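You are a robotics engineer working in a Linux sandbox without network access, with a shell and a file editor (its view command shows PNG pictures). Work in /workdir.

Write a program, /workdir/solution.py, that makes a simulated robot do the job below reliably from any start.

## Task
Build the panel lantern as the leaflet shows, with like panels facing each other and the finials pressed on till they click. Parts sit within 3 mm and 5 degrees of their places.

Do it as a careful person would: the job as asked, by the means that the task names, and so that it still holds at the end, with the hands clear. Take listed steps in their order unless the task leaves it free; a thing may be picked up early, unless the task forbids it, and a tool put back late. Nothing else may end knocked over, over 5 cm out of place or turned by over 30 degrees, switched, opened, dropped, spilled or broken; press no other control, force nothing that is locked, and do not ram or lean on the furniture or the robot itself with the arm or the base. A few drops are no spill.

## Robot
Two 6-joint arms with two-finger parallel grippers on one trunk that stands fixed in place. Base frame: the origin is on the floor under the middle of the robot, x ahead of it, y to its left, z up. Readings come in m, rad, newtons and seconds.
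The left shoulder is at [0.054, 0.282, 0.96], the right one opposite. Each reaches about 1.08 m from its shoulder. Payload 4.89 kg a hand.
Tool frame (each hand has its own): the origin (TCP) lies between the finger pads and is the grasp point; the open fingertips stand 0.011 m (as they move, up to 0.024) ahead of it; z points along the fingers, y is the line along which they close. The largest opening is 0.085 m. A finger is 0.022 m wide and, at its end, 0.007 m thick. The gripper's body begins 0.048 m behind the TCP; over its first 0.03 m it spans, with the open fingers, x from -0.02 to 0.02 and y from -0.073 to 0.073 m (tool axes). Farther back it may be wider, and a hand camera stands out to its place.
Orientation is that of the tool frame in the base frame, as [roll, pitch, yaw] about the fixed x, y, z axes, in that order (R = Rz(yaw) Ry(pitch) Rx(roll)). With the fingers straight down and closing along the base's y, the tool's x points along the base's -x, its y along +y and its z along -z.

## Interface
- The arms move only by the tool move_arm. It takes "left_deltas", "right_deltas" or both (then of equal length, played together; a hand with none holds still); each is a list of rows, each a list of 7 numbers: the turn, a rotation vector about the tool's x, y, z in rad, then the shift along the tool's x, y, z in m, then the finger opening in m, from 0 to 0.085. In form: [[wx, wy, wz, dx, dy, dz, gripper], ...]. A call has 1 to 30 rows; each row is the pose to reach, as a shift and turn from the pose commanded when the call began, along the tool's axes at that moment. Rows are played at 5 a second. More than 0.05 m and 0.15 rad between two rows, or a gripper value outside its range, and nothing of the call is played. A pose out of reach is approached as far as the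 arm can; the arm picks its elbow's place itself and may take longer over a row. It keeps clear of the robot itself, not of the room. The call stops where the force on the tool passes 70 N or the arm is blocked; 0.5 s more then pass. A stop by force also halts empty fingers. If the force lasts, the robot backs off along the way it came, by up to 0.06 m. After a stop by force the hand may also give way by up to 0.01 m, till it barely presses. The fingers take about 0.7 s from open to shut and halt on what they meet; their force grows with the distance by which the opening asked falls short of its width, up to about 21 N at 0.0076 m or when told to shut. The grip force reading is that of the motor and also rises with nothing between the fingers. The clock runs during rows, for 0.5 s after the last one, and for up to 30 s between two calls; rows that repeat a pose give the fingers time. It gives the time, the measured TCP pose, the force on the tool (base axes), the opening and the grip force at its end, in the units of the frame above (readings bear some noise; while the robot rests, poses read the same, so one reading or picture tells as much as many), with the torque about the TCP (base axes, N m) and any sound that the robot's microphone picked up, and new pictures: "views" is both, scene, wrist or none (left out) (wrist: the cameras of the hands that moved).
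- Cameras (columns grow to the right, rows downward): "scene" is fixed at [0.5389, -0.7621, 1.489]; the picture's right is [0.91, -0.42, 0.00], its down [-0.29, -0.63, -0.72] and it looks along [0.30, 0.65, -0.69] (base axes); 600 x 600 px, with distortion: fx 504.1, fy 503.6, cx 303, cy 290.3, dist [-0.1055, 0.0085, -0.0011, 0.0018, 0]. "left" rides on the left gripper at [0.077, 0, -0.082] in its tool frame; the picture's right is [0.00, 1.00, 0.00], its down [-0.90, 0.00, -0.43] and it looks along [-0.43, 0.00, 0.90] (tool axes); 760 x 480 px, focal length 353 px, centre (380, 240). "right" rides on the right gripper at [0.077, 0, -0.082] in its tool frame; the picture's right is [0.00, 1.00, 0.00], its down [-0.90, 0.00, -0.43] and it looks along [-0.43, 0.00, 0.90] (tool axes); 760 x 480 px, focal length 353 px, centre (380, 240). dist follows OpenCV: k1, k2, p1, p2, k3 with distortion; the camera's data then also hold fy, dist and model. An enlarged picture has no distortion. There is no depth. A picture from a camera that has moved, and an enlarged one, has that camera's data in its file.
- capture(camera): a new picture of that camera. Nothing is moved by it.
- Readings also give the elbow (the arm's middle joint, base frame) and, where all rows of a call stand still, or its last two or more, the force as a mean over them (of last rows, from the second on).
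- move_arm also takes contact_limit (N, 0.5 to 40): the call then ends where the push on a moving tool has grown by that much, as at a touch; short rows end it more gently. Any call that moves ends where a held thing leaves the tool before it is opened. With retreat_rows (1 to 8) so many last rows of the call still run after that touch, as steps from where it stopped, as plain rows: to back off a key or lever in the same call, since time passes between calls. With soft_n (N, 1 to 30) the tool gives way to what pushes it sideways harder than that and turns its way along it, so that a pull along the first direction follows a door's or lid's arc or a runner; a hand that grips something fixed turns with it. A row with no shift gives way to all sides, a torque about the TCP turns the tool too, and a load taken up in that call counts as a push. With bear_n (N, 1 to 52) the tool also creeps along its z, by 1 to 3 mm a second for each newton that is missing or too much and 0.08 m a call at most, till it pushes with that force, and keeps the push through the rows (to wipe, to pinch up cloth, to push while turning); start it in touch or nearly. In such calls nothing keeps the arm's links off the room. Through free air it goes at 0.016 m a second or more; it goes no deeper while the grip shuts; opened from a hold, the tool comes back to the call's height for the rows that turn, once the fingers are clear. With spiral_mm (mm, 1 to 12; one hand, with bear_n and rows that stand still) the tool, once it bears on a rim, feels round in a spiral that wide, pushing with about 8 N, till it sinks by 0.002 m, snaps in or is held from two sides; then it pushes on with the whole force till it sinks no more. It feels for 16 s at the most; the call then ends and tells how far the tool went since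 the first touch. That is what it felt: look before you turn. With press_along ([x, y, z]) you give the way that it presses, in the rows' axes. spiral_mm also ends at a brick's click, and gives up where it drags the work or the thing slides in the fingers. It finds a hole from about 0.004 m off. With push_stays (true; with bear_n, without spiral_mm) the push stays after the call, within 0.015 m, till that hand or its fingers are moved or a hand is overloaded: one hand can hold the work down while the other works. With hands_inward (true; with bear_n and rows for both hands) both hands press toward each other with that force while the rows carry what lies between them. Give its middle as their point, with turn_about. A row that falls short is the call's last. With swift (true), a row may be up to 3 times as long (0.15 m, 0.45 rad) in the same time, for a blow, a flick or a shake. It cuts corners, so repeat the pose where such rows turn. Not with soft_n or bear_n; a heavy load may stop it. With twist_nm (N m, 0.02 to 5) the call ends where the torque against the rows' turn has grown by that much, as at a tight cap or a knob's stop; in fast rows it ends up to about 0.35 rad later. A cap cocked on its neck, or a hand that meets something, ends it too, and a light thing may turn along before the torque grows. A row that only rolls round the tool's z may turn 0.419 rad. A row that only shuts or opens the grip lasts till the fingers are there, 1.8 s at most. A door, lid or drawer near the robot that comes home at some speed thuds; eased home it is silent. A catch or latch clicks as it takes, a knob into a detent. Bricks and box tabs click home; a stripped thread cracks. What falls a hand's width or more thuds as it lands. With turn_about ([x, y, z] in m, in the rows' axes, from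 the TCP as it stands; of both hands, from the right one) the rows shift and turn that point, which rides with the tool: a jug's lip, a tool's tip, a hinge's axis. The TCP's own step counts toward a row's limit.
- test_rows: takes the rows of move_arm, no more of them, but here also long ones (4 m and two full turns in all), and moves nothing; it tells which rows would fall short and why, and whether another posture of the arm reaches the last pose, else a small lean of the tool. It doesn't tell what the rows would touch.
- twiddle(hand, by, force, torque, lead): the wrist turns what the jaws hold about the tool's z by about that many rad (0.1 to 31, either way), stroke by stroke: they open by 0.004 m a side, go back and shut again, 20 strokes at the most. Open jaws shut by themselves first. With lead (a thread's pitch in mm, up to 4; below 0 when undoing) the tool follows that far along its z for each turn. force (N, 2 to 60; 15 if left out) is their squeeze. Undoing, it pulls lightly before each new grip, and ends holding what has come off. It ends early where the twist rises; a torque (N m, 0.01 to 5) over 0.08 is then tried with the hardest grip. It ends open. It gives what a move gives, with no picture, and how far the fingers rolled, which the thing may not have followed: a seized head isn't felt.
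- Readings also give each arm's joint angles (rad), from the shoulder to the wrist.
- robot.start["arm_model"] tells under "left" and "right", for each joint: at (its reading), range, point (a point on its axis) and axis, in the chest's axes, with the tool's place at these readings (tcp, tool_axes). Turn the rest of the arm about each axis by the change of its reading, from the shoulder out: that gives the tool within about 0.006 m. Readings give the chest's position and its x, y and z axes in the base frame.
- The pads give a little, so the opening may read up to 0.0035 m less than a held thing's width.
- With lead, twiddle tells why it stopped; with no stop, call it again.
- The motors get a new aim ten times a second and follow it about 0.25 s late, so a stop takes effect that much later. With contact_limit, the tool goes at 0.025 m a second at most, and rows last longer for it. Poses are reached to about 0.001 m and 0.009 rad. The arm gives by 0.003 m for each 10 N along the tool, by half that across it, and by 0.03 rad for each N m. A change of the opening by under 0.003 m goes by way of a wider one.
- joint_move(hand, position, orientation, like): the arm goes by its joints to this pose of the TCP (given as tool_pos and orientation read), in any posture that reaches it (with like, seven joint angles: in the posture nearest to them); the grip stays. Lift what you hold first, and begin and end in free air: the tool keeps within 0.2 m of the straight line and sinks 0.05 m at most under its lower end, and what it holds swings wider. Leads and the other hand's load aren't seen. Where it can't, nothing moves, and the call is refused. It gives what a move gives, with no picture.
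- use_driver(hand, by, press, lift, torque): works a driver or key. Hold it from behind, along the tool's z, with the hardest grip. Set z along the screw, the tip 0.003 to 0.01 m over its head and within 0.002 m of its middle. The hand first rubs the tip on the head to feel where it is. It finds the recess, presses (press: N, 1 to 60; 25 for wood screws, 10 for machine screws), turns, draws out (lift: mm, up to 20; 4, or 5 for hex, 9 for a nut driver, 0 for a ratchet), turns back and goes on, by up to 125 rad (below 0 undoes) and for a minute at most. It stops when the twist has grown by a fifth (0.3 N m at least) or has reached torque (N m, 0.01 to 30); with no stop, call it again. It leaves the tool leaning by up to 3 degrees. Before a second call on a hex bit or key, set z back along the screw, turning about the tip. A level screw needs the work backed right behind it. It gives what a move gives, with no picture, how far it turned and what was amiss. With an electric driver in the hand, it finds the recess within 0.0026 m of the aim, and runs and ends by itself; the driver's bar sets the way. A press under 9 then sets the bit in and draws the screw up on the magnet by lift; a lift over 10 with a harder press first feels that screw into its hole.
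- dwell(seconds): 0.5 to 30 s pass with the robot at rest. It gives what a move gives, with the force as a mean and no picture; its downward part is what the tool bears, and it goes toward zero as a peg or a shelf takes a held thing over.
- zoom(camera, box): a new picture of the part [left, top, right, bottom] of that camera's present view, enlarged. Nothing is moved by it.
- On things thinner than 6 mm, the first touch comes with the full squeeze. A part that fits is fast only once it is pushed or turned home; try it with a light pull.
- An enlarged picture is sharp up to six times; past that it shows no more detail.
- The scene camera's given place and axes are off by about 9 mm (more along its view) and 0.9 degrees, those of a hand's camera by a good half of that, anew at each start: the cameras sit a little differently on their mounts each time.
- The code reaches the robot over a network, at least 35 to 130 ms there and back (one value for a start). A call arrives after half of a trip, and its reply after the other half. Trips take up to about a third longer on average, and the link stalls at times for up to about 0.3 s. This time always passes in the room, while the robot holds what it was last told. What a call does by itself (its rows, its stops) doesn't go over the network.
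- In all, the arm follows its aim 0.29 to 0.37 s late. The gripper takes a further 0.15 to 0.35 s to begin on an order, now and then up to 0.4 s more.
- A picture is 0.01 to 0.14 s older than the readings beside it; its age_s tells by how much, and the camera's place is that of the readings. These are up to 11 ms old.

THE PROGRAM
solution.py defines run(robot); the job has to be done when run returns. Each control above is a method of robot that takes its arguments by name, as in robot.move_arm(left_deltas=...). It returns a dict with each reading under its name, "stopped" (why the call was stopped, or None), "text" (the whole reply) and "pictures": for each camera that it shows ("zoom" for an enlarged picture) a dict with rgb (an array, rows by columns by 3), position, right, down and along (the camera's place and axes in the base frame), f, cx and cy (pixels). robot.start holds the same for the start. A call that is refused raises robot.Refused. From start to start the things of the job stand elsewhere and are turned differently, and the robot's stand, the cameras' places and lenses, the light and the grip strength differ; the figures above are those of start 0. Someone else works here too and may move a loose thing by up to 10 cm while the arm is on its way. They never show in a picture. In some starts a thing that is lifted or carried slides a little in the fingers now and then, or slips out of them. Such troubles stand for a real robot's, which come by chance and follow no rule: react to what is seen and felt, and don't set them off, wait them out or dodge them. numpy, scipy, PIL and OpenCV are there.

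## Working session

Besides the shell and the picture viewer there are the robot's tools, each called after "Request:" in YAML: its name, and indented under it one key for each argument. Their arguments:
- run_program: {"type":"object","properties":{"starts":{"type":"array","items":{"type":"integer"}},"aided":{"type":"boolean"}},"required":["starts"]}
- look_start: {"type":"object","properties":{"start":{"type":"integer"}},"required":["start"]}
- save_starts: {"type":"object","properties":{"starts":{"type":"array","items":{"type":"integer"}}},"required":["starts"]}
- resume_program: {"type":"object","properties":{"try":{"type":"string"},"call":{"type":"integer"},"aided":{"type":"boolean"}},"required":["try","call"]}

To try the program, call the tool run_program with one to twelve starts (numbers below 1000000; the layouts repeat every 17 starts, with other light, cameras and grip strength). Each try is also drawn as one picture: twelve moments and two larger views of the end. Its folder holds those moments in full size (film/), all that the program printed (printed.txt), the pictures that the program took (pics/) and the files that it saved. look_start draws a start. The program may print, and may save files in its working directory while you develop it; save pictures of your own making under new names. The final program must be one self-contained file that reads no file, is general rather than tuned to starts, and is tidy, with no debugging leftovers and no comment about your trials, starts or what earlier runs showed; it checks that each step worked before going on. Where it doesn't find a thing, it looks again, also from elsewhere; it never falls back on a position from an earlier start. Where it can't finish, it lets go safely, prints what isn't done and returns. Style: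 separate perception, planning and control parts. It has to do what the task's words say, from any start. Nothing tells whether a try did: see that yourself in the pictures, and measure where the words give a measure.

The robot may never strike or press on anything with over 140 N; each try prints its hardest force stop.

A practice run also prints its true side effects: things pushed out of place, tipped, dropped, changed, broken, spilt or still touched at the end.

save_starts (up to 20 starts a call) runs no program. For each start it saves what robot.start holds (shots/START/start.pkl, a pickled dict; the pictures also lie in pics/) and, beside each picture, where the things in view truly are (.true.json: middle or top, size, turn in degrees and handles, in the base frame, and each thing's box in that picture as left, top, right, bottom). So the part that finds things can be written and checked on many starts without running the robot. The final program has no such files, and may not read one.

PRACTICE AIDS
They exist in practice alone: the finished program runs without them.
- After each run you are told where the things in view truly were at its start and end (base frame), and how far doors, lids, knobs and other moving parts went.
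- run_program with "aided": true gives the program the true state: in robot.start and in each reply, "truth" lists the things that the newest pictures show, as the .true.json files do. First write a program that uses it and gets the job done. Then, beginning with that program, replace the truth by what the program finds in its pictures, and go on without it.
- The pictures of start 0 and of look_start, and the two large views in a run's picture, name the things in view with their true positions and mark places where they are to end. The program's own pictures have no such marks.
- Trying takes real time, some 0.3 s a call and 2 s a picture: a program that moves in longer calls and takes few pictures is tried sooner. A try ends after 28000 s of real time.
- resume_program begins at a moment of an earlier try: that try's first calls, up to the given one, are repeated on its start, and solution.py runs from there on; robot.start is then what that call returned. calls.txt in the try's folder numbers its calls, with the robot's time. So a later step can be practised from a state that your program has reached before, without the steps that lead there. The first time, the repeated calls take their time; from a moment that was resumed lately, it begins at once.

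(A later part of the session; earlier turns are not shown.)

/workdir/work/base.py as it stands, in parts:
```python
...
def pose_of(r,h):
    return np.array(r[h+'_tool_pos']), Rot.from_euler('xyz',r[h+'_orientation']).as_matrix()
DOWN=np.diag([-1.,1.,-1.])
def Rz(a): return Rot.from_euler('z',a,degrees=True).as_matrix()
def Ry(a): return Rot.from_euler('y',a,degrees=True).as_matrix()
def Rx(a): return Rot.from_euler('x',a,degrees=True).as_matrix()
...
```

View /workdir/runs/002_start14/pics/003_zoom.png

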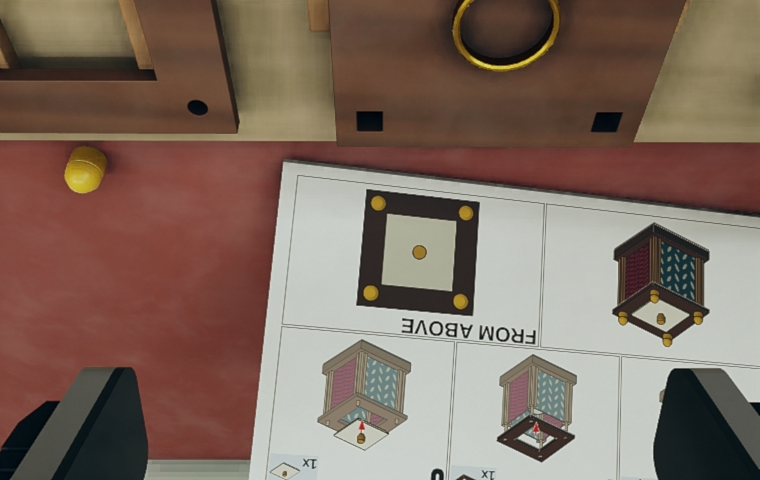

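View /workdir/runs/002_start14/pics/001_zoom.png

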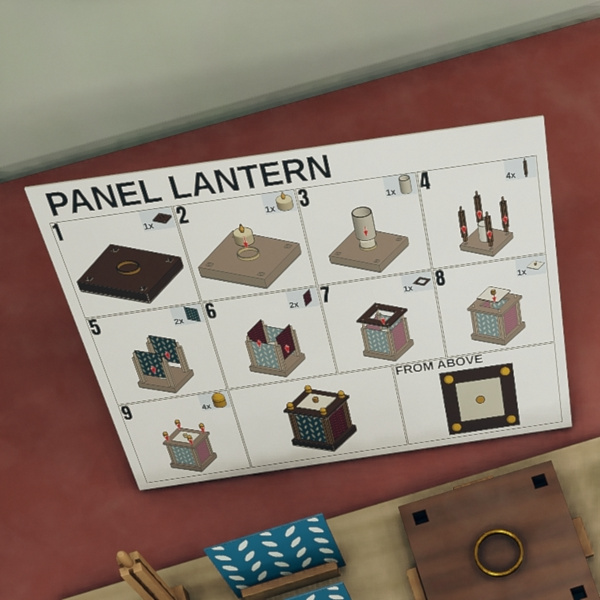

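View /workdir/runs/002_start14/film.png

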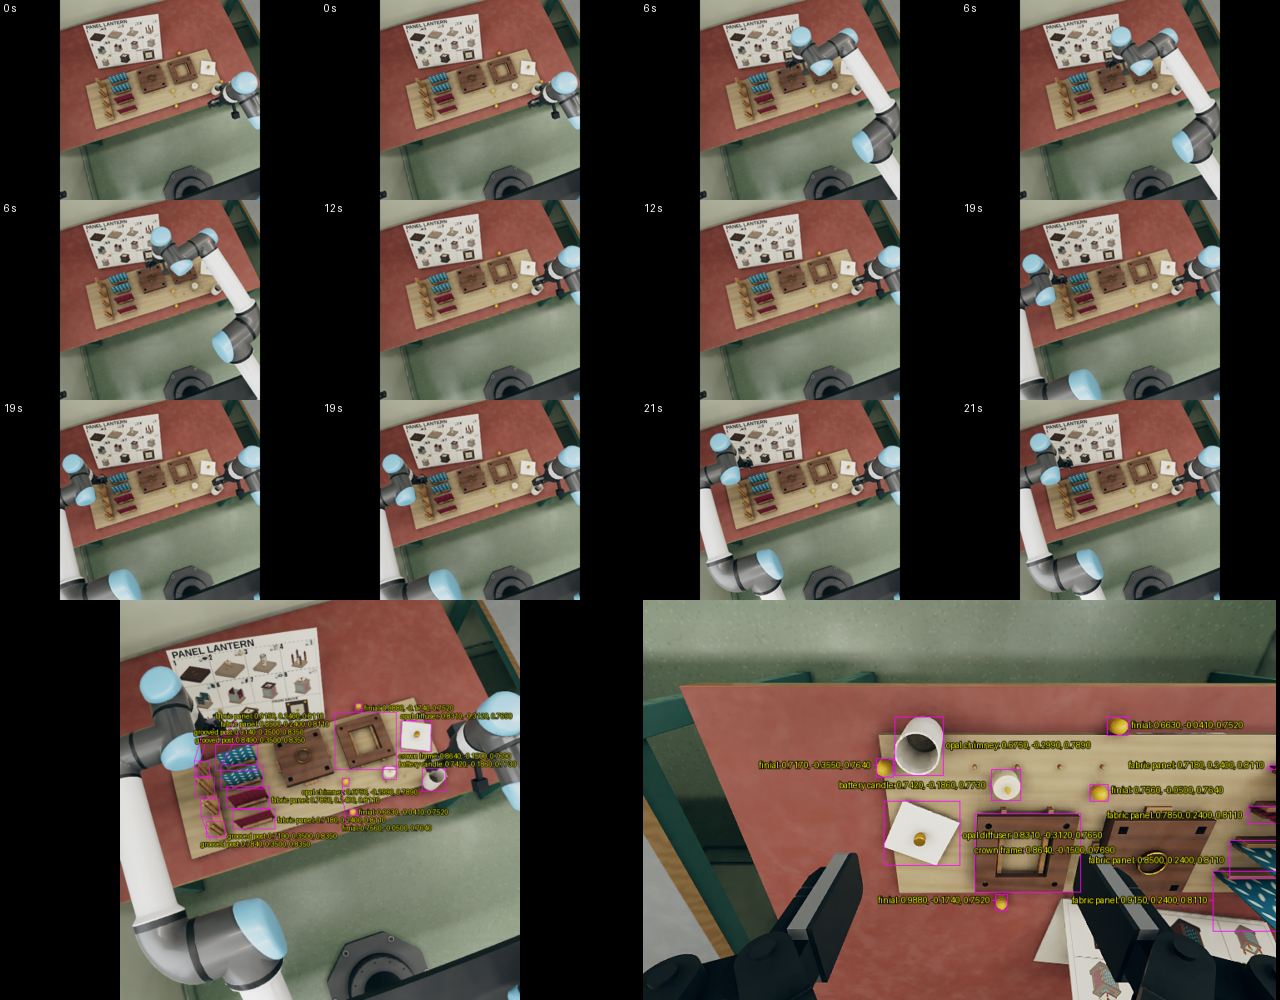

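View /workdir/runs/002_start14/pics/014_left.png

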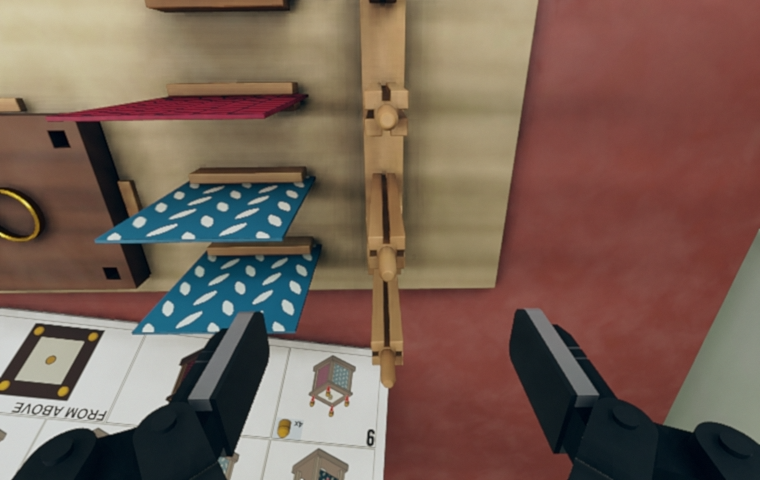

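View /workdir/runs/002_start14/pics/016_left.png

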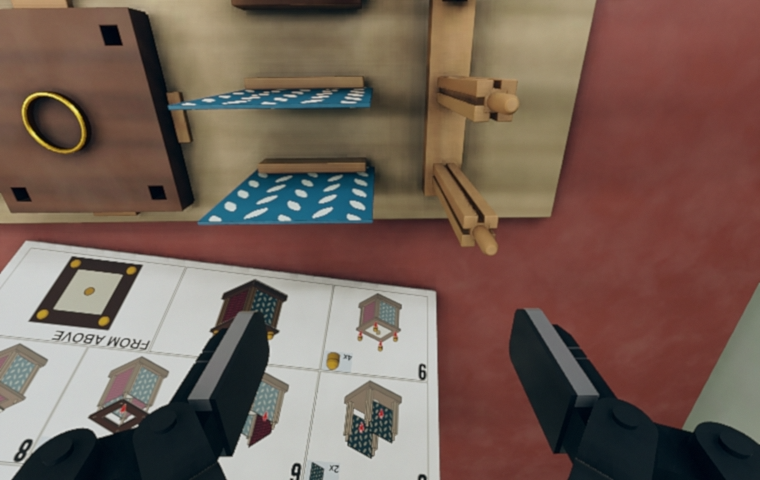

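View /workdir/runs/002_start14/pics/006_right.png

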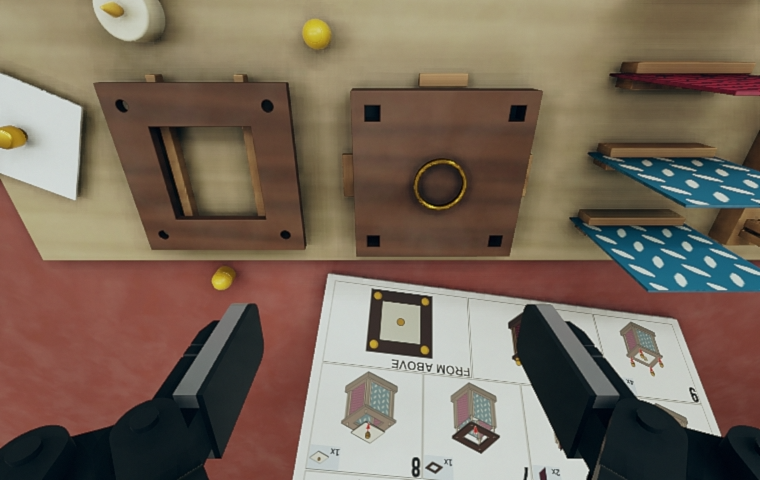

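```bash
cd /workdir; cat > work/kin.py <<'E'
import numpy as np
from scipy.spatial.transform import Rotation as Rot
class Kin:
    def __init__(s, start, h):
        m=start['arm_model'][h]; idx=[0,1,3,4,5,6]
        s.at=np.array(m['at'])[idx]; s.rng=np.array(m['range'])[idx]
        s.pt=np.array(m['point'])[idx]; s.ax=np.array(m['axis'])[idx]; s.ax/=np.linalg.norm(s.ax,axis=1)[:,None]
        s.tcp=np.array(m['tcp']); s.T=np.array(m['tool_axes']).T
        s.chest=np.array(start['chest position'])
    def fk(s,q):
        R=np.eye(3); t=np.zeros(3); pts=[]; axs=[]
        for p,a,d in zip(s.pt,s.ax,q-s.at):
            pts.append(R@p+t); axs.append(R@a)
            Q=Rot.from_rotvec(a*d).as_matrix()
            t=t+R@(p-Q@p); R=R@Q
        return R@s.tcp+t+s.chest, R@s.T, np.array(pts)+s.chest, np.array(axs)
if __name__=='__main__':
    import pickle
    np.set_printoptions(precision=4,suppress=True)
    for st in (0,14,7):
      d=pickle.load(open(f'shots/{st}/start.pkl','rb'))
      for h in('left','right'):
        k=Kin(d,h)
        p,R,pts,axs=k.fk(np.zeros(6))
        print(st,h,p,R.T.round(3).tolist()); print(np.hstack([pts,axs]))
E
python3 work/kin.py
```

```text
0 left [0.1599 0.0436 1.7773] [[-1.0, -0.0, 0.0], [-0.0, -0.0, -1.0], [0.0, -1.0, 0.0]]
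[[ 0.0599  0.4197  0.9602  0.      0.     -1.    ]
 [ 0.0599  0.2817  0.9602 -0.      1.      0.    ]
 [ 0.0599  0.4127  1.3852 -0.      1.      0.    ]
 [ 0.0599  0.4127  1.7773  0.     -1.      0.    ]
 [ 0.0598  0.2857  1.7773  1.      0.     -0.0002]
 [ 0.1599  0.1857  1.7772 -0.      1.     -0.    ]]
0 right [ 0.1598 -0.0442  1.7771] [[-1.0, 0.0, -0.0], [-0.0, 0.0, 1.0], [0.0, 1.0, -0.0]]
[[ 0.0599 -0.4203  0.9602  0.      0.      1.    ]
 [ 0.0599 -0.2823  0.9602  0.      1.      0.    ]
 [ 0.0599 -0.4133  1.3851  0.      1.     -0.    ]
 [ 0.0597 -0.4133  1.7771 -0.     -1.      0.    ]
 [ 0.0597 -0.2863  1.7771 -1.      0.     -0.0002]
 [ 0.1597 -0.1863  1.7771  0.      1.     -0.0001]]
14 left [0.1601 0.044  1.777 ] [[-1.0, -0.0, 0.0], [-0.0, -0.0, -1.0], [0.0, -1.0, 0.0]]
[[ 0.06    0.4201  0.9601  0.      0.     -1.    ]
 [ 0.06    0.2821  0.9601 -0.0001  1.      0.    ]
 [ 0.06    0.4131  1.3851 -0.0001  1.      0.    ]
 [ 0.06    0.4131  1.777   0.0001 -1.      0.    ]
 [ 0.0601  0.2861  1.777   1.      0.0001 -0.    ]
 [ 0.16    0.1861  1.777  -0.0001  1.     -0.    ]]
14 right [ 0.1601 -0.0438  1.777 ] [[-1.0, 0.0, 0.0], [0.0, -0.0, 1.0], [0.0, 1.0, 0.0]]
[[ 0.06   -0.4199  0.9601  0.      0.      1.    ]
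 [ 0.06   -0.2819  0.9601  0.      1.      0.    ]
 [ 0.06   -0.4129  1.3851  0.      1.     -0.    ]
 [ 0.0601 -0.413   1.7771 -0.     -1.      0.    ]
 [ 0.0601 -0.2859  1.7771 -1.      0.      0.0002]
 [ 0.1601 -0.1859  1.777   0.      1.      0.    ]]
7 left [0.16  0.044 1.777] [[-1.0, 0.0, 0.0], [-0.0, 0.0, -1.0], [-0.0, -1.0, -0.0]]
[[ 0.0599  0.42    0.96    0.      0.     -1.    ]
 [ 0.0599  0.282   0.96    0.      1.      0.    ]
 [ 0.06    0.413   1.385   0.      1.     -0.    ]
 [ 0.06    0.413   1.777  -0.     -1.     -0.    ]
 [ 0.06    0.286   1.777   1.     -0.     -0.0002]
 [ 0.1599  0.1861  1.777   0.0001  1.      0.    ]]
7 right [ 0.1599 -0.0441  1.7771] [[-1.0, -0.0, -0.0], [-0.0, -0.0, 1.0], [-0.0, 1.0, 0.0]]
[[ 0.0599 -0.42    0.96    0.      0.      1.    ]
 [ 0.0599 -0.282   0.96   -0.0001  1.      0.    ]
 [ 0.0598 -0.413   1.385  -0.0001  1.     -0.    ]
 [ 0.0599 -0.413   1.7771  0.0001 -1.      0.    ]
 [ 0.0599 -0.286   1.7771 -1.     -0.0001 -0.0001]
 [ 0.1599 -0.1861  1.7771 -0.0001  1.      0.0001]]
```

```bash
cd /workdir; cat >> work/base.py <<'E'
def ik(h,p,R):
    """returns q(6), slack (m of unused reach)"""
    M=np.diag([1,1 if h=='left' else -1,1.])
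    p=M@np.array(p,float); z=M@R[:,2]; x=M@R[:,0]
    W=p-0.242*z-np.array([0.06,0.42,0.96]); rho=np.hypot(W[0],W[1])
    psi=np.arctan2(W[1],W[0])+np.arcsin(0.134/rho)
    e=np.array([np.cos(psi),np.sin(psi),0]); a=np.array([-e[1],e[0],0])
    n=np.cross(z,a); n/=np.linalg.norm(n)
    J=W-0.1*n; r,hh=J@e,J[2]; D=np.hypot(r,hh)
    q3=np.arccos(np.clip((D*D-0.425**2-0.392**2)/(2*0.425*0.392),-1,1))
    q2=np.arctan2(r,hh)-np.arctan2(0.392*np.sin(q3),0.425+0.392*np.cos(q3))
    q4=q2+q3-np.arctan2(-n[2],n@e)
    q5=np.arccos(-z@a)
    q6=np.arctan2(np.cross(-n,x)@(-z),(-n)@x)
    return np.array([-psi,q2,q3,q4,q5,q6]),0.817-D
def ray(pic,u,v):
    return np.array(pic['along'])+np.array(pic['right'])*(u-pic['cx'])/pic['f']+np.array(pic['down'])*(v-pic['cy'])/pic['f']
def onplane(pic,u,v,z):
    d=ray(pic,u,v); o=np.array(pic['position']); return o+d*(z-o[2])/d[2]
E
python3 - <<'E'
import sys,json; sys.path.insert(0,'work')
from base import *
np.set_printoptions(precision=4,suppress=True)
print(ik('left',[0.6527, 0.2582, 1.0234],DOWN)); print(ik('right',[0.8008, 0.0003, 1.001],Rot.from_euler('xyz',[-3.14, 0.434, -3.142]).as_matrix()))
pic=json.load(open('runs/002_start14/pics/006_right.json'))
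for uv in [(121,105),(267,105),(163,234),(285,234),(372,113),(518,113),(373,241),(495,241),(440,184)]:
    print(uv,onplane(pic,*uv,0.774))
E
```

```text
(array([0.0466, 0.2889, 1.5451, 1.834 , 1.5708, 0.0466]), np.float64(0.2314521408073199))
(array([0.4062, 0.7238, 1.0971, 2.2227, 1.7394, 0.3725]), np.float64(0.11966024835953881))
(121, 105) [ 0.8024 -0.205   0.774 ]
(267, 105) [ 0.8026 -0.0888  0.774 ]
(163, 234) [ 0.9179 -0.2056  0.774 ]
(285, 234) [ 0.9182 -0.0895  0.774 ]
(372, 113) [ 0.8089 -0.0054  0.774 ]
(518, 113) [0.8091 0.1121 0.774 ]
(373, 241) [ 0.926  -0.0059  0.774 ]
(495, 241) [0.9263 0.1115 0.774 ]
(440, 184) [0.8688 0.054  0.774 ]
```

```bash
cd /workdir; python3 - <<'E'
import sys,json; sys.path.insert(0,'work')
from base import *
np.set_printoptions(precision=3,suppress=True,linewidth=200)
for bx,by in [(0.92,0),(0.87,-0.1),(0.87,0),(0.87,0.1)]:
    print('base',bx,by)
    for name,dx in (('far',0.058),('near',-0.058)):
      for h,sg in(('left',1),('right',-1)):
        for z in (0.89,1.0):
            print(' ',name,h,z,np.array([ik(h,[bx+dx,by+sg*0.02,z],Rx(-sg*t)@Rz(90)@DOWN)[1] for t in (0,15,30,45,60,75,85)]))
    for name,dy in (('L',0.058),('R',-0.058)):
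        print(' side',name,np.array([ik('left',[bx-0.02,by+dy,1.0],Ry(-t)@DOWN)[1] for t in (0,15,30,45,60,75,85)]))
        print(' farpost',name,np.array([ik('left',[bx+0.058,by+dy,0.92],Ry(-t)@DOWN)[1] for t in (0,15,30,45,60,75,85)]),np.array([ik('right',[bx+0.058,by+dy,0.92],Ry(-t)@DOWN)[1] for t in (0,15,30,45,60,75,85)]))
E
```

```text
base 0.92 0
  far left 0.89 [-0.092 -0.066 -0.043 -0.025 -0.012 -0.007 -0.013]
  far left 1.0 [-0.119 -0.092 -0.067 -0.044 -0.025 -0.012 -0.01 ]
  far right 0.89 [-0.092 -0.066 -0.043 -0.025 -0.012 -0.007 -0.013]
  far right 1.0 [-0.119 -0.092 -0.067 -0.044 -0.025 -0.012 -0.01 ]
  near left 0.89 [0.012 0.041 0.067 0.088 0.102 0.108 0.1  ]
  near left 1.0 [-0.018  0.011  0.04   0.066  0.088  0.102  0.104]
  near right 0.89 [0.012 0.041 0.067 0.088 0.102 0.108 0.1  ]
  near right 1.0 [-0.018  0.011  0.04   0.066  0.088  0.102  0.104]
 side L [-0.036  0.027  0.083  0.126  0.15   0.151  0.138]
 farpost L [-0.084 -0.022  0.03   0.068  0.085  0.078  0.061] [-0.131 -0.073 -0.023  0.012  0.027  0.018  0.   ]
 side R [-0.085 -0.026  0.026  0.066  0.088  0.086  0.071]
 farpost R [-0.131 -0.073 -0.023  0.012  0.027  0.018  0.   ] [-0.084 -0.022  0.03   0.068  0.085  0.078  0.061]
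base 0.87 -0.1
  far left 0.89 [-0.092 -0.06  -0.031 -0.008  0.007  0.005 -0.037]
  far left 1.0 [-0.119 -0.086 -0.054 -0.025 -0.003  0.005 -0.026]
  far right 0.89 [-0.01   0.011  0.029  0.043  0.052  0.053  0.028]
  far right 1.0 [-0.039 -0.018  0.003  0.021  0.036  0.042  0.018]
  near left 0.89 [0.006 0.042 0.074 0.1   0.116 0.112 0.068]
  near left 1.0 [-0.025  0.012  0.048  0.08   0.105  0.113  0.08 ]
  near right 0.89 [0.098 0.121 0.142 0.158 0.168 0.168 0.14 ]
  near right 1.0 [0.064 0.088 0.111 0.132 0.149 0.155 0.127]
 side L [-0.036  0.023  0.075  0.116  0.138  0.136  0.121]
 farpost L [-0.08  -0.022  0.028  0.063  0.078  0.069  0.05 ] [-0.044  0.016  0.068  0.105  0.122  0.115  0.097]
 side R [-0.097 -0.042  0.006  0.044  0.063  0.058  0.041]
 farpost R [-0.139 -0.084 -0.038 -0.005  0.008 -0.003 -0.023] [-0.005  0.059  0.113  0.153  0.172  0.166  0.149]
base 0.87 0
  far left 0.89 [-0.047 -0.02   0.004  0.024  0.037  0.042  0.036]
  far left 1.0 [-0.075 -0.047 -0.02   0.004  0.024  0.037  0.039]
  far right 0.89 [-0.047 -0.02   0.004  0.024  0.037  0.042  0.036]
  far right 1.0 [-0.075 -0.047 -0.02   0.004  0.024  0.037  0.039]
  near left 0.89 [0.056 0.086 0.114 0.136 0.151 0.157 0.148]
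  near left 1.0 [0.024 0.055 0.086 0.113 0.136 0.152 0.153]
  near right 0.89 [0.056 0.086 0.114 0.136 0.151 0.157 0.148]
  near right 1.0 [0.024 0.055 0.086 0.113 0.136 0.152 0.153]
 side L [0.008 0.07  0.126 0.17  0.194 0.195 0.181]
 farpost L [-0.038  0.023  0.075  0.113  0.13   0.122  0.105] [-0.088 -0.03   0.019  0.054  0.069  0.06   0.041]
 side R [-0.044  0.014  0.066  0.107  0.128  0.125  0.111]
 farpost R [-0.088 -0.03   0.019  0.054  0.069  0.06   0.041] [-0.038  0.023  0.075  0.113  0.13   0.122  0.105]
base 0.87 0.1
  far left 0.89 [-0.01   0.011  0.029  0.043  0.052  0.053  0.028]
  far left 1.0 [-0.039 -0.018  0.003  0.021  0.036  0.042  0.018]
  far right 0.89 [-0.092 -0.06  -0.031 -0.008  0.007  0.005 -0.037]
  far right 1.0 [-0.119 -0.086 -0.054 -0.025 -0.003  0.005 -0.026]
  near left 0.89 [0.098 0.121 0.142 0.158 0.168 0.168 0.14 ]
  near left 1.0 [0.064 0.088 0.111 0.132 0.149 0.155 0.127]
  near right 0.89 [0.006 0.042 0.074 0.1   0.116 0.112 0.068]
  near right 1.0 [-0.025  0.012  0.048  0.08   0.105  0.113  0.08 ]
 side L [0.042 0.107 0.167 0.213 0.24  0.243 0.231]
 farpost L [-0.005  0.059  0.113  0.153  0.172  0.166  0.149] [-0.139 -0.084 -0.038 -0.005  0.008 -0.003 -0.023]
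 side R [0.001 0.063 0.118 0.162 0.186 0.186 0.172]
 farpost R [-0.044  0.016  0.068  0.105  0.122  0.115  0.097] [-0.08  -0.022  0.028  0.063  0.078  0.069  0.05 ]
```

```bash
cd /workdir; cat >> work/base.py <<'E'
CAMP=np.array([0.077,0,-0.082]); _a=np.array([-0.4307,0,0.9025]); CAMR=np.array([[0,1,0],[-0.9025,0,-0.4307],_a]).T
class Arm2:
    def __init__(s,robot,h,log):
        s.robot=robot; s.h=h; s.p,s.R=pose_of(robot.start,h); s.g=0.085; s.last=robot.start; s.log=log
    def go(s,p,R=None,g=None,step=0.04,rstep=0.13,hold=0,views='none',quiet=False,**kw):
        p=np.array(p,float); R=s.R if R is None else R; g=s.g if g is None else g
        q,sl=ik(s.h,p,R)
        if sl<0.001 and not kw.pop('force',False): print('UNREACHABLE',s.h,p,sl); return None
        d=s.R.T@(p-s.p); w=Rot.from_matrix(s.R.T@R).as_rotvec()
        n=int(max(1,np.ceil(np.linalg.norm(d)/step),np.ceil(np.linalg.norm(w)/rstep)))
        if n+hold>30:
            s.go((p+s.p)/2,s.R@Rot.from_rotvec(w/2).as_matrix(),g,step,rstep,**kw); return s.go(p,R,g,step,rstep,hold,views,**kw)
        rows=[list(w*k/n)+list(d*k/n)+[g] for k in range(1,n+1)]
        rows+=[rows[-1]]*hold
        rows=[[float(x) for x in r] for r in rows]
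        r=s.robot.move_arm(**{s.h+'_deltas':rows},views=views,**kw)
        s.last=r; s.g=g
        s.p,s.R=pose_of(r,s.h)
        if not quiet: print('%.1f'%r['t'],s.h,'go',np.round(p,4),'err',np.round((s.p-p)*1000,1),np.round(np.degrees(Rot.from_matrix(s.R@R.T).as_rotvec()),2),'F',r[s.h+'_wrist_force'],'w',r[s.h+'_gripper_width'],r[s.h+'_grasp_force'],'slack %.3f'%sl,r['stopped'],r.get('sound'))
        return r
    def aim(s,target,R,dist,**kw):
        c=np.array(target)-dist*(R@CAMR[:,2]); return s.go(c-R@CAMP,R,hold=2,**kw)
    def cap(s,tag=''):
        r=s.robot.capture(camera=s.h); s.log.append((tag,s.h,r['pictures'][s.h],s.p,s.R,r.get('truth'))); return r['pictures'][s.h]
    def zoom(s,target,k,tag=''):
        c=s.R.T@(np.array(target)-s.p)-CAMP; c=CAMR.T@c
        u,v=380+353*c[0]/c[2],240+353*c[1]/c[2]; w,h=380/k,240/k
        u=np.clip(u,w,760-w); v=np.clip(v,h,480-h)
        r=s.robot.zoom(camera=s.h,box=[int(u-w),int(v-h),int(u+w),int(v+h)]); s.log.append((tag,s.h,r['pictures']['zoom'],s.p,s.R,r.get('truth'))); return r['pictures']['zoom']
E
cat work/base.py > solution.py; cat >> solution.py <<'E'
def run(robot):
    log=[]
    L=Arm2(robot,'left',log); R=Arm2(robot,'right',log)
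    print(robot.start['truth'])
    L.go([0.55,0.45,1.1],DOWN)
    B=np.array([0.92,0,0.775]); C=np.array([0.914,-0.2,0.774])
    for k,(RR,d) in enumerate([(DOWN,0.25),(Rz(40)@Ry(-20)@DOWN,0.25),(Ry(-25)@Rz(90)@DOWN,0.25),(Rz(30)@Ry(-35)@Rz(160)@DOWN,0.25),(Ry(-30)@Rz(-90)@DOWN,0.25)]):
        if k==4: R.go([0.75,-0.2,1.0],DOWN)
        if R.aim(B,RR,d) is None: continue
        R.cap('base%d'%k); R.zoom(B,1.8,'basez%d'%k)
        if k in(1,3):
            R.zoom(B,5,'ring%d'%k); R.zoom(B+[-0.058,0.058,0],6,'hole%d'%k)
    R.go([0.75,-0.2,1.0],DOWN)
    R.aim(C,Ry(-25)@DOWN,0.25); R.cap('crown'); R.zoom(C,1.8,'crownz'); R.zoom(C+[-0.058,0.058,0],6,'crownhole')
    D=np.array([0.895,-0.451,0.76])
    R.aim(D,Ry(-25)@DOWN,0.22); R.cap('diff'); R.zoom(D,2.5,'diffz'); R.zoom([0.841, -0.338, 0.764],6,'finial')
    D=np.array([0.707,-0.474,0.765])
    R.aim(D,Rz(-18)@Ry(-30)@DOWN,0.22); R.cap('chim'); R.zoom(D,2.5,'chimz'); R.zoom([0.728, -0.346, 0.764],6,'finial')
    R.go([0.6,-0.35,1.05],DOWN)
    P=np.array([0.769,0.3,0.90])
    L.go([0.6,0.3,1.05],DOWN)
    L.aim(P,Ry(25)@DOWN,0.2); L.cap('posttop'); L.zoom(P,6,'posttopz'); L.zoom([0.768,0.19,0.87],3,'paneltop')
    L.aim(P,DOWN,0.2); L.cap('posttop2'); L.zoom(P,6,'posttopz2')
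    L.aim(P,Ry(-45)@DOWN,0.25); L.cap('postside'); L.zoom(P,6,'postsidez'); L.zoom([0.769,0.3,0.77],5,'postfoot'); L.zoom([0.705,0.177,0.767],5,'candle')
    L.aim([0.8,0.25,0.82],Rz(-50)@Ry(-35)@DOWN,0.3); L.cap('rack'); L.zoom([0.8,0.22,0.77],3,'rackz')
    pickle.dump(log,open('log.pkl','wb'))
E
```

```text
(no output)
```

Request:
run_program:
  starts: [0]
  aided: true

```text
start 0: the program ran to its end; ended at 31 s after 48 calls; force stops 0; side effects: none; picture: runs/003_start0/film.png
truly, at the start (base frame, m): battery candle middle [0.705, 0.177, 0.767], turned 114.0 degrees; opal chimney middle [0.707, -0.474, 0.765], turned 162.0 degrees; grooved post middle [0.769, 0.3, 0.835], turned -90.0 degrees; grooved post middle [0.834, 0.3, 0.835], turned -90.0 degrees; grooved post middle [0.899, 0.3, 0.835], turned -90.0 degrees; grooved post middle [0.964, 0.3, 0.835], turned -90.0 degrees; fabric panel middle [0.9, 0.19, 0.811], turned -90.0 degrees; fabric panel middle [0.768, 0.19, 0.812], turned -90.0 degrees; fabric panel middle [0.965, 0.19, 0.811], turned -90.0 degrees; fabric panel middle [0.835, 0.19, 0.811], turned -90.0 degrees; crown frame middle [0.914, -0.2, 0.769], turned -90.0 degrees; opal diffuser middle [0.895, -0.451, 0.76], turned 117.0 degrees; finial middle [0.728, -0.346, 0.764], turned -95.0 degrees; finial middle [0.766, -0.036, 0.764], turned 123.0 degrees; finial middle [0.841, -0.338, 0.764], turned 104.0 degrees; finial middle [0.91, -0.319, 0.764], turned -122.0 degrees
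truly, at the end (base frame, m): battery candle middle [0.705, 0.177, 0.767], turned 114.0 degrees; opal chimney middle [0.707, -0.474, 0.765], turned 162.0 degrees; grooved post middle [0.769, 0.3, 0.835], turned -90.0 degrees; grooved post middle [0.834, 0.3, 0.835], turned -90.0 degrees; grooved post middle [0.899, 0.3, 0.835], turned -90.0 degrees; grooved post middle [0.964, 0.3, 0.835], turned -90.0 degrees; fabric panel middle [0.9, 0.19, 0.811], turned -90.0 degrees; fabric panel middle [0.768, 0.19, 0.812], turned -90.0 degrees; fabric panel middle [0.965, 0.19, 0.811], turned -90.0 degrees; fabric panel middle [0.835, 0.19, 0.811], turned -90.0 degrees; crown frame middle [0.914, -0.2, 0.769], turned -90.0 degrees; opal diffuser middle [0.895, -0.451, 0.76], turned 117.0 degrees; finial middle [0.728, -0.346, 0.764], turned -95.0 degrees; finial middle [0.766, -0.036, 0.764], turned 123.0 degrees; finial middle [0.841, -0.338, 0.764], turned 104.0 degrees; finial middle [0.91, -0.319, 0.764], turned -122.0 degrees
'finial', 'centre': [0.841, -0.338, 0.764], 'size': [0.02, 0.02, 0.025], 'yaw': 104.0, 'tilt': 0, 'foot_top_z': [0.752, 0.777]}, {'name': 'finial', 'centre': [0.91, -0.319, 0.764], 'size': [0.02, 0.02, 0.025], 'yaw': -122.0, 'tilt': 0, 'foot_top_z': [0.752, 0.777]}]
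2.0 left go [0.55 0.45 1.1 ] err [0.  0.1 0.3] [-0.09 -0.11 -0.03] F [-0.9, 0.8, -0.2] w 0.0853 0.1 slack 0.284 None None
UNREACHABLE right [0.889325 0.       0.918625] -0.02709329016599271
5.1 right go [ 0.8603 -0.0501  0.8995] err [-0.1 -1.  -0.9] [-0.07 -0.05 -0.  ] F [0.3, 0.3, 0.2] w 0.0852 0.2 slack 0.108 None None
8.1 right go [ 0.8593 -0.0307  0.9052] err [0.5 0.5 0.9] [-0.11  0.1  -0.18] F [-1.0, 0.2, -0.3] w 0.0852 0.0 slack 0.110 None None
12.2 right go [ 0.8744 -0.0385  0.9092] err [ 0.4  0.4 -0.3] [ 0.37 -0.06 -0.02] F [-0.4, -0.3, 0.3] w 0.0852 0.0 slack 0.144 None None
13.3 right go [ 0.75 -0.2   1.  ] err [123.2 160.4 -90.4] [  46.2    21.72 -160.6 ] F [-0.2, 0.0, -0.4] w 0.0852 0.2 slack 0.143 None None
14.2 right go [0.8482 0.0307 0.8994] err [ 24.  -70.1  10.6] [ 53.95  11.79 -63.48] F [-0.2, -0.5, -0.7] w 0.0852 0.1 slack 0.104 None None
15.3 right go [ 0.75 -0.2   1.  ] err [122.2 160.6 -90. ] [  46.18   21.88 -160.55] F [-0.2, 0.4, 0.1] w 0.0852 0.1 slack 0.143 None None
16.3 right go [ 0.8255 -0.2     0.8912] err [ 45.7 161.1  18.8] [  81.28   25.49 -149.4 ] F [-0.7, 0.9, -0.3] w 0.0852 0.1 slack 0.212 None None
17.4 right go [ 0.8297 -0.451   0.8581] err [ 41.5 412.1  51.9] [  81.28   25.49 -149.4 ] F [0.4, 0.7, -0.8] w 0.0852 0.0 slack 0.248 None None
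18.5 right go [ 0.637  -0.4512  0.8571] err [233.1 411.9  52.8] [  84.49   10.44 -132.26] F [0.4, 0.5, 1.0] w 0.0852 0.1 slack 0.457 None None
19.6 right go [ 0.6  -0.35  1.05] err [ 269.   310.7 -139.3] [  46.36   21.11 -160.49] F [-0.5, 0.7, 0.1] w 0.0852 0.0 slack 0.276 None None
21.3 left go [0.6  0.3  1.05] err [-0.1 -0.1  0.8] [ 0.09  0.11 -0.03] F [-0.8, 0.4, 0.0] w 0.0853 0.0 slack 0.268 None None
23.7 left go [0.8023 0.3    0.9931] err [ 0.3  0.4 -0.4] [ 0.29 -0.02 -0.1 ] F [0.0, 0.2, -0.3] w 0.0853 0.2 slack 0.009 None None
25.8 left go [0.7599 0.3    0.9985] err [ 0.   0.  -0.7] [-0.21  0.17  0.21] F [-0.4, -0.5, -0.1] w 0.0853 0.1 slack 0.157 None None
28.4 left go [0.6458 0.3    0.9799] err [ 0.5  0.4 -0.1] [-0.27 -0.21  0.11] F [-0.7, -0.6, 1.1] w 0.0853 0.1 slack 0.457 None None
31.2 left go [0.7029 0.3657 0.9447] err [-0.7 -0.2 -0.1] [ 0.04 -0.06 -0.23] F [0.3, -0.6, 0.4] w 0.0853 0.1 slack 0.347 None None
```

```bash
cd /workdir; cat > work/mont.py <<'E'
import sys,pickle,cv2,numpy as np
def mont(ims,out,cols=2,scale=1):
    H=max(i.shape[0] for i in ims); W=max(i.shape[1] for i in ims)
    ims=[cv2.copyMakeBorder(i,0,H-i.shape[0],0,W-i.shape[1],0) for i in ims]
    while len(ims)%cols: ims.append(np.zeros_like(ims[0]))
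    m=np.vstack([np.hstack(ims[i:i+cols]) for i in range(0,len(ims),cols)])
    if scale!=1: m=cv2.resize(m,None,fx=scale,fy=scale,interpolation=cv2.INTER_AREA)
    cv2.imwrite(out,m)
if __name__=='__main__':
    log=pickle.load(open(sys.argv[1]+'/log.pkl','rb'))
    if len(sys.argv)==2:
        for i,l in enumerate(log): print(i,l[0],end='; ')
    else:
        ims=[]
        for i in map(int,sys.argv[2:]):
            im=log[i][2]['rgb'][:,:,::-1].copy(); cv2.putText(im,f'{i} {log[i][0]}',(5,20),0,0.6,(0,0,255),2); ims.append(im)
        mont(ims,'work/m.png')
E
python3 work/mont.py runs/003_start0; python3 work/mont.py runs/003_start0 0 1 2 3 5 7; cp work/m.png work/m0.png;  python3 work/mont.py runs/003_start0 23 24 26 28 29 30; cp work/m.png work/m1.png
```

```text
0 base1; 1 basez1; 2 ring1; 3 hole1; 4 base2; 5 basez2; 6 base3; 7 basez3; 8 ring3; 9 hole3; 10 base4; 11 basez4; 12 crown; 13 crownz; 14 crownhole; 15 diff; 16 diffz; 17 finial; 18 chim; 19 chimz; 20 finial; 21 posttop; 22 posttopz; 23 paneltop; 24 posttop2; 25 posttopz2; 26 postside; 27 postsidez; 28 postfoot; 29 candle; 30 rack; 31 rackz; 
```

View /workdir/work/m0.png

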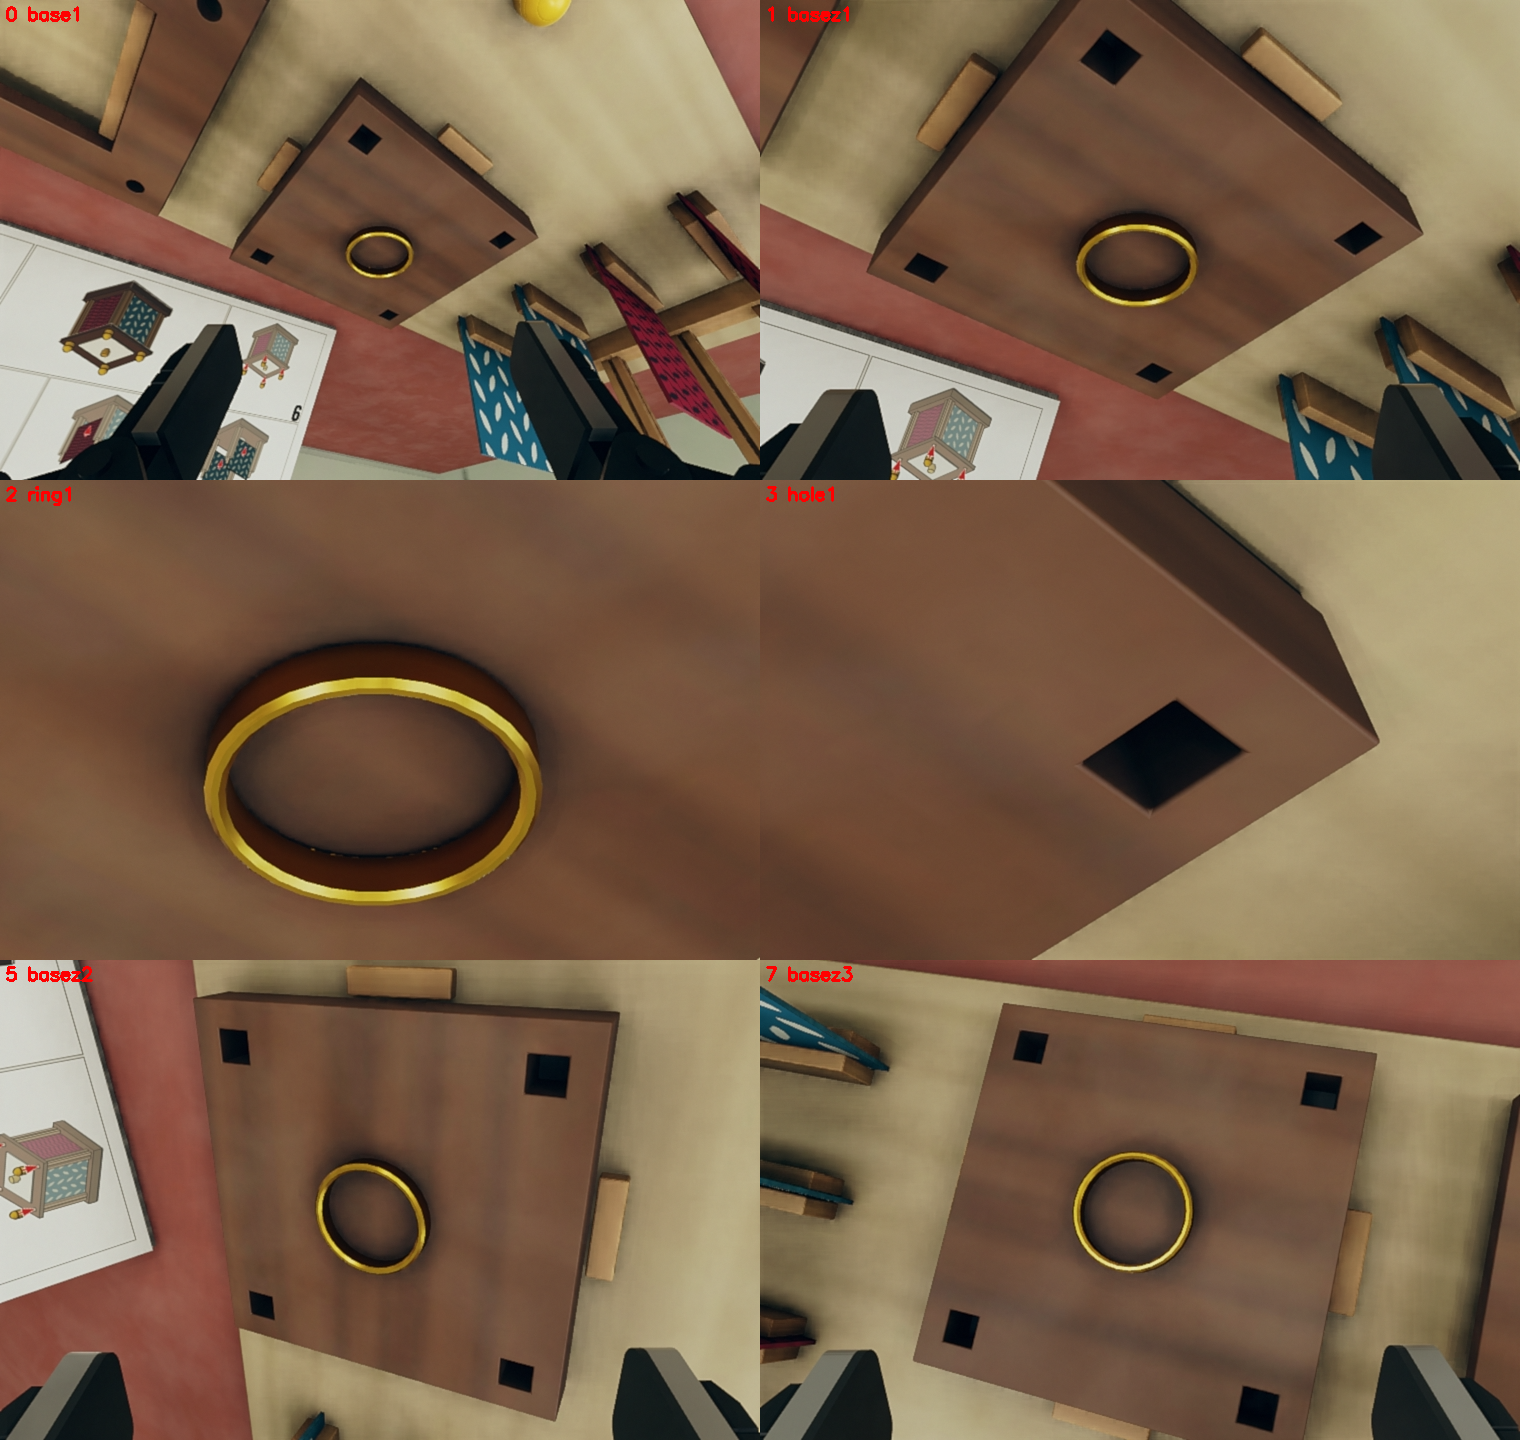

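View /workdir/work/m1.png

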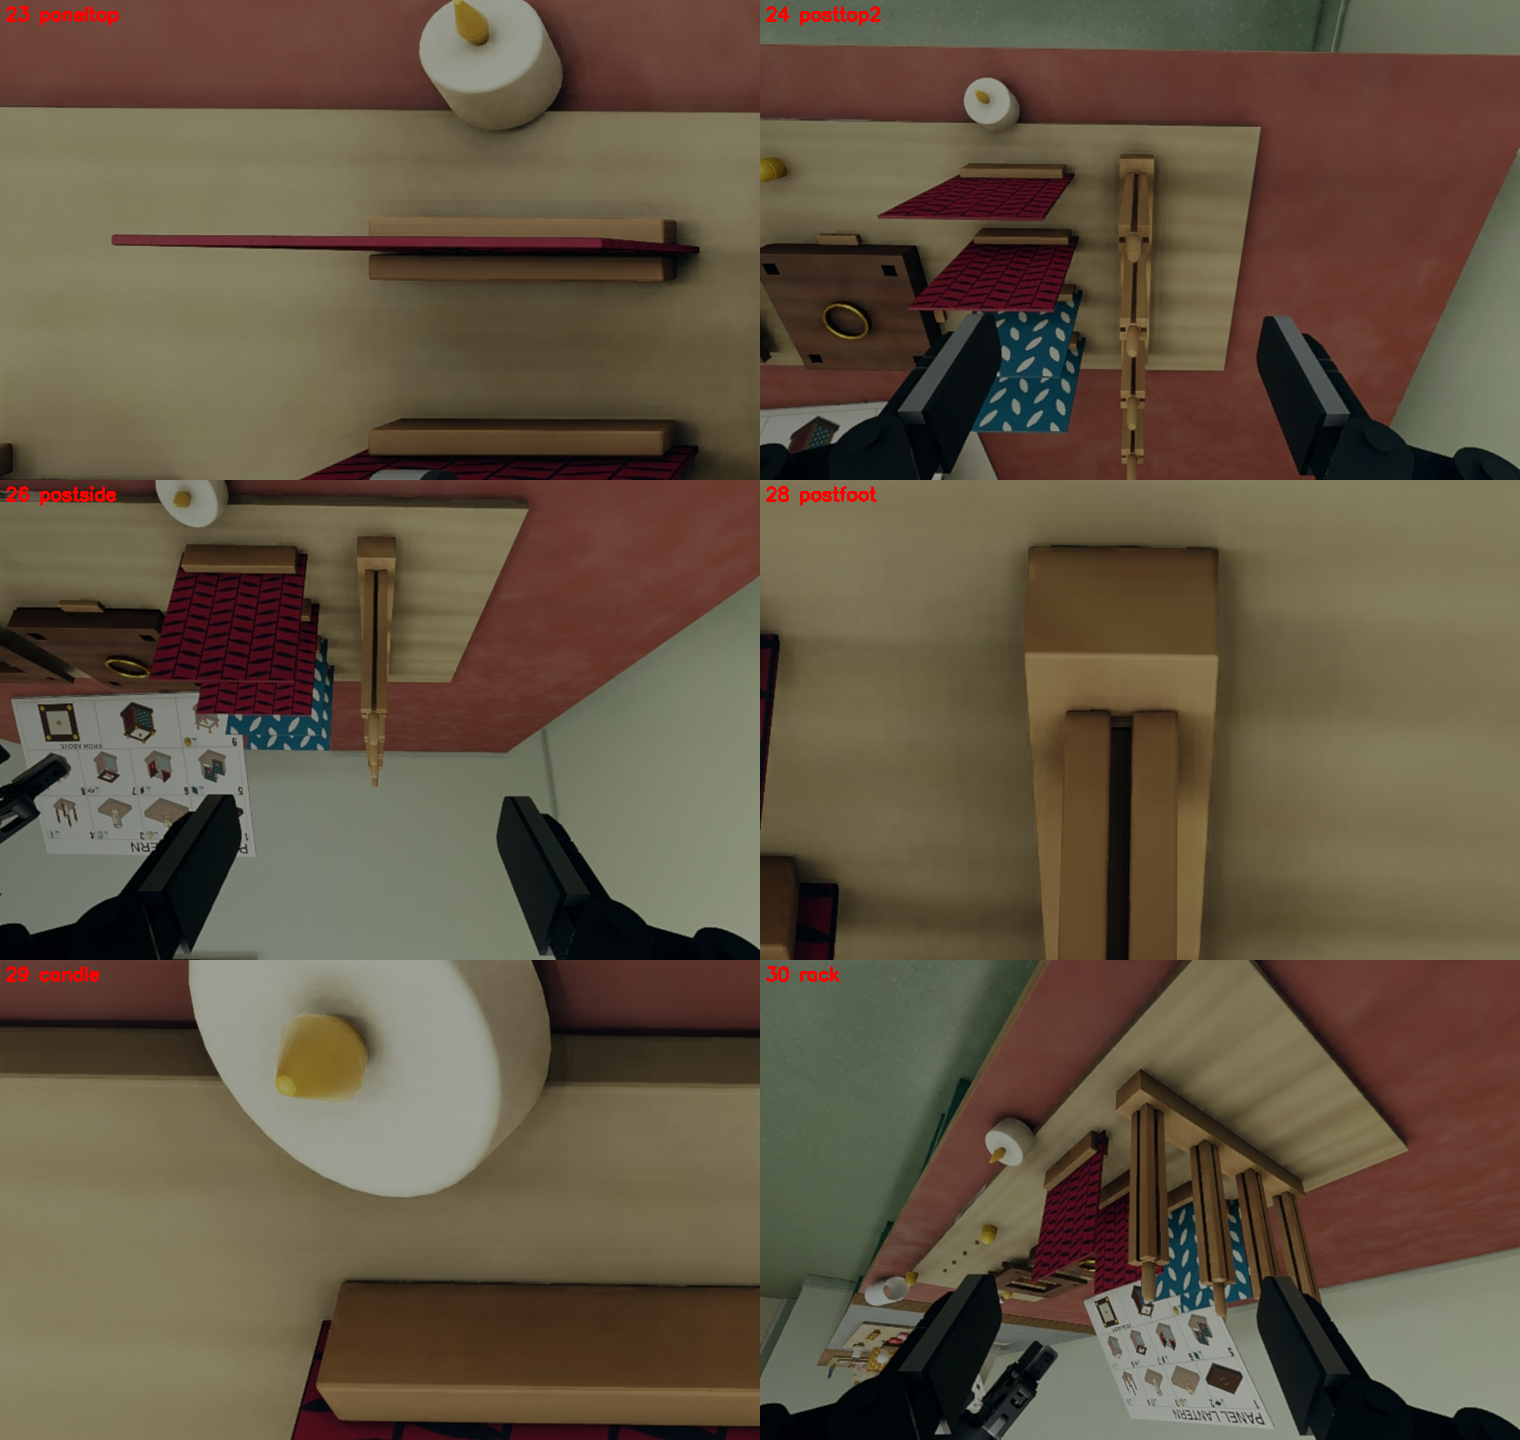

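```bash
cd /workdir; python3 work/mont.py runs/003_start0 22 25 27 31
```

```text
(no output)
```

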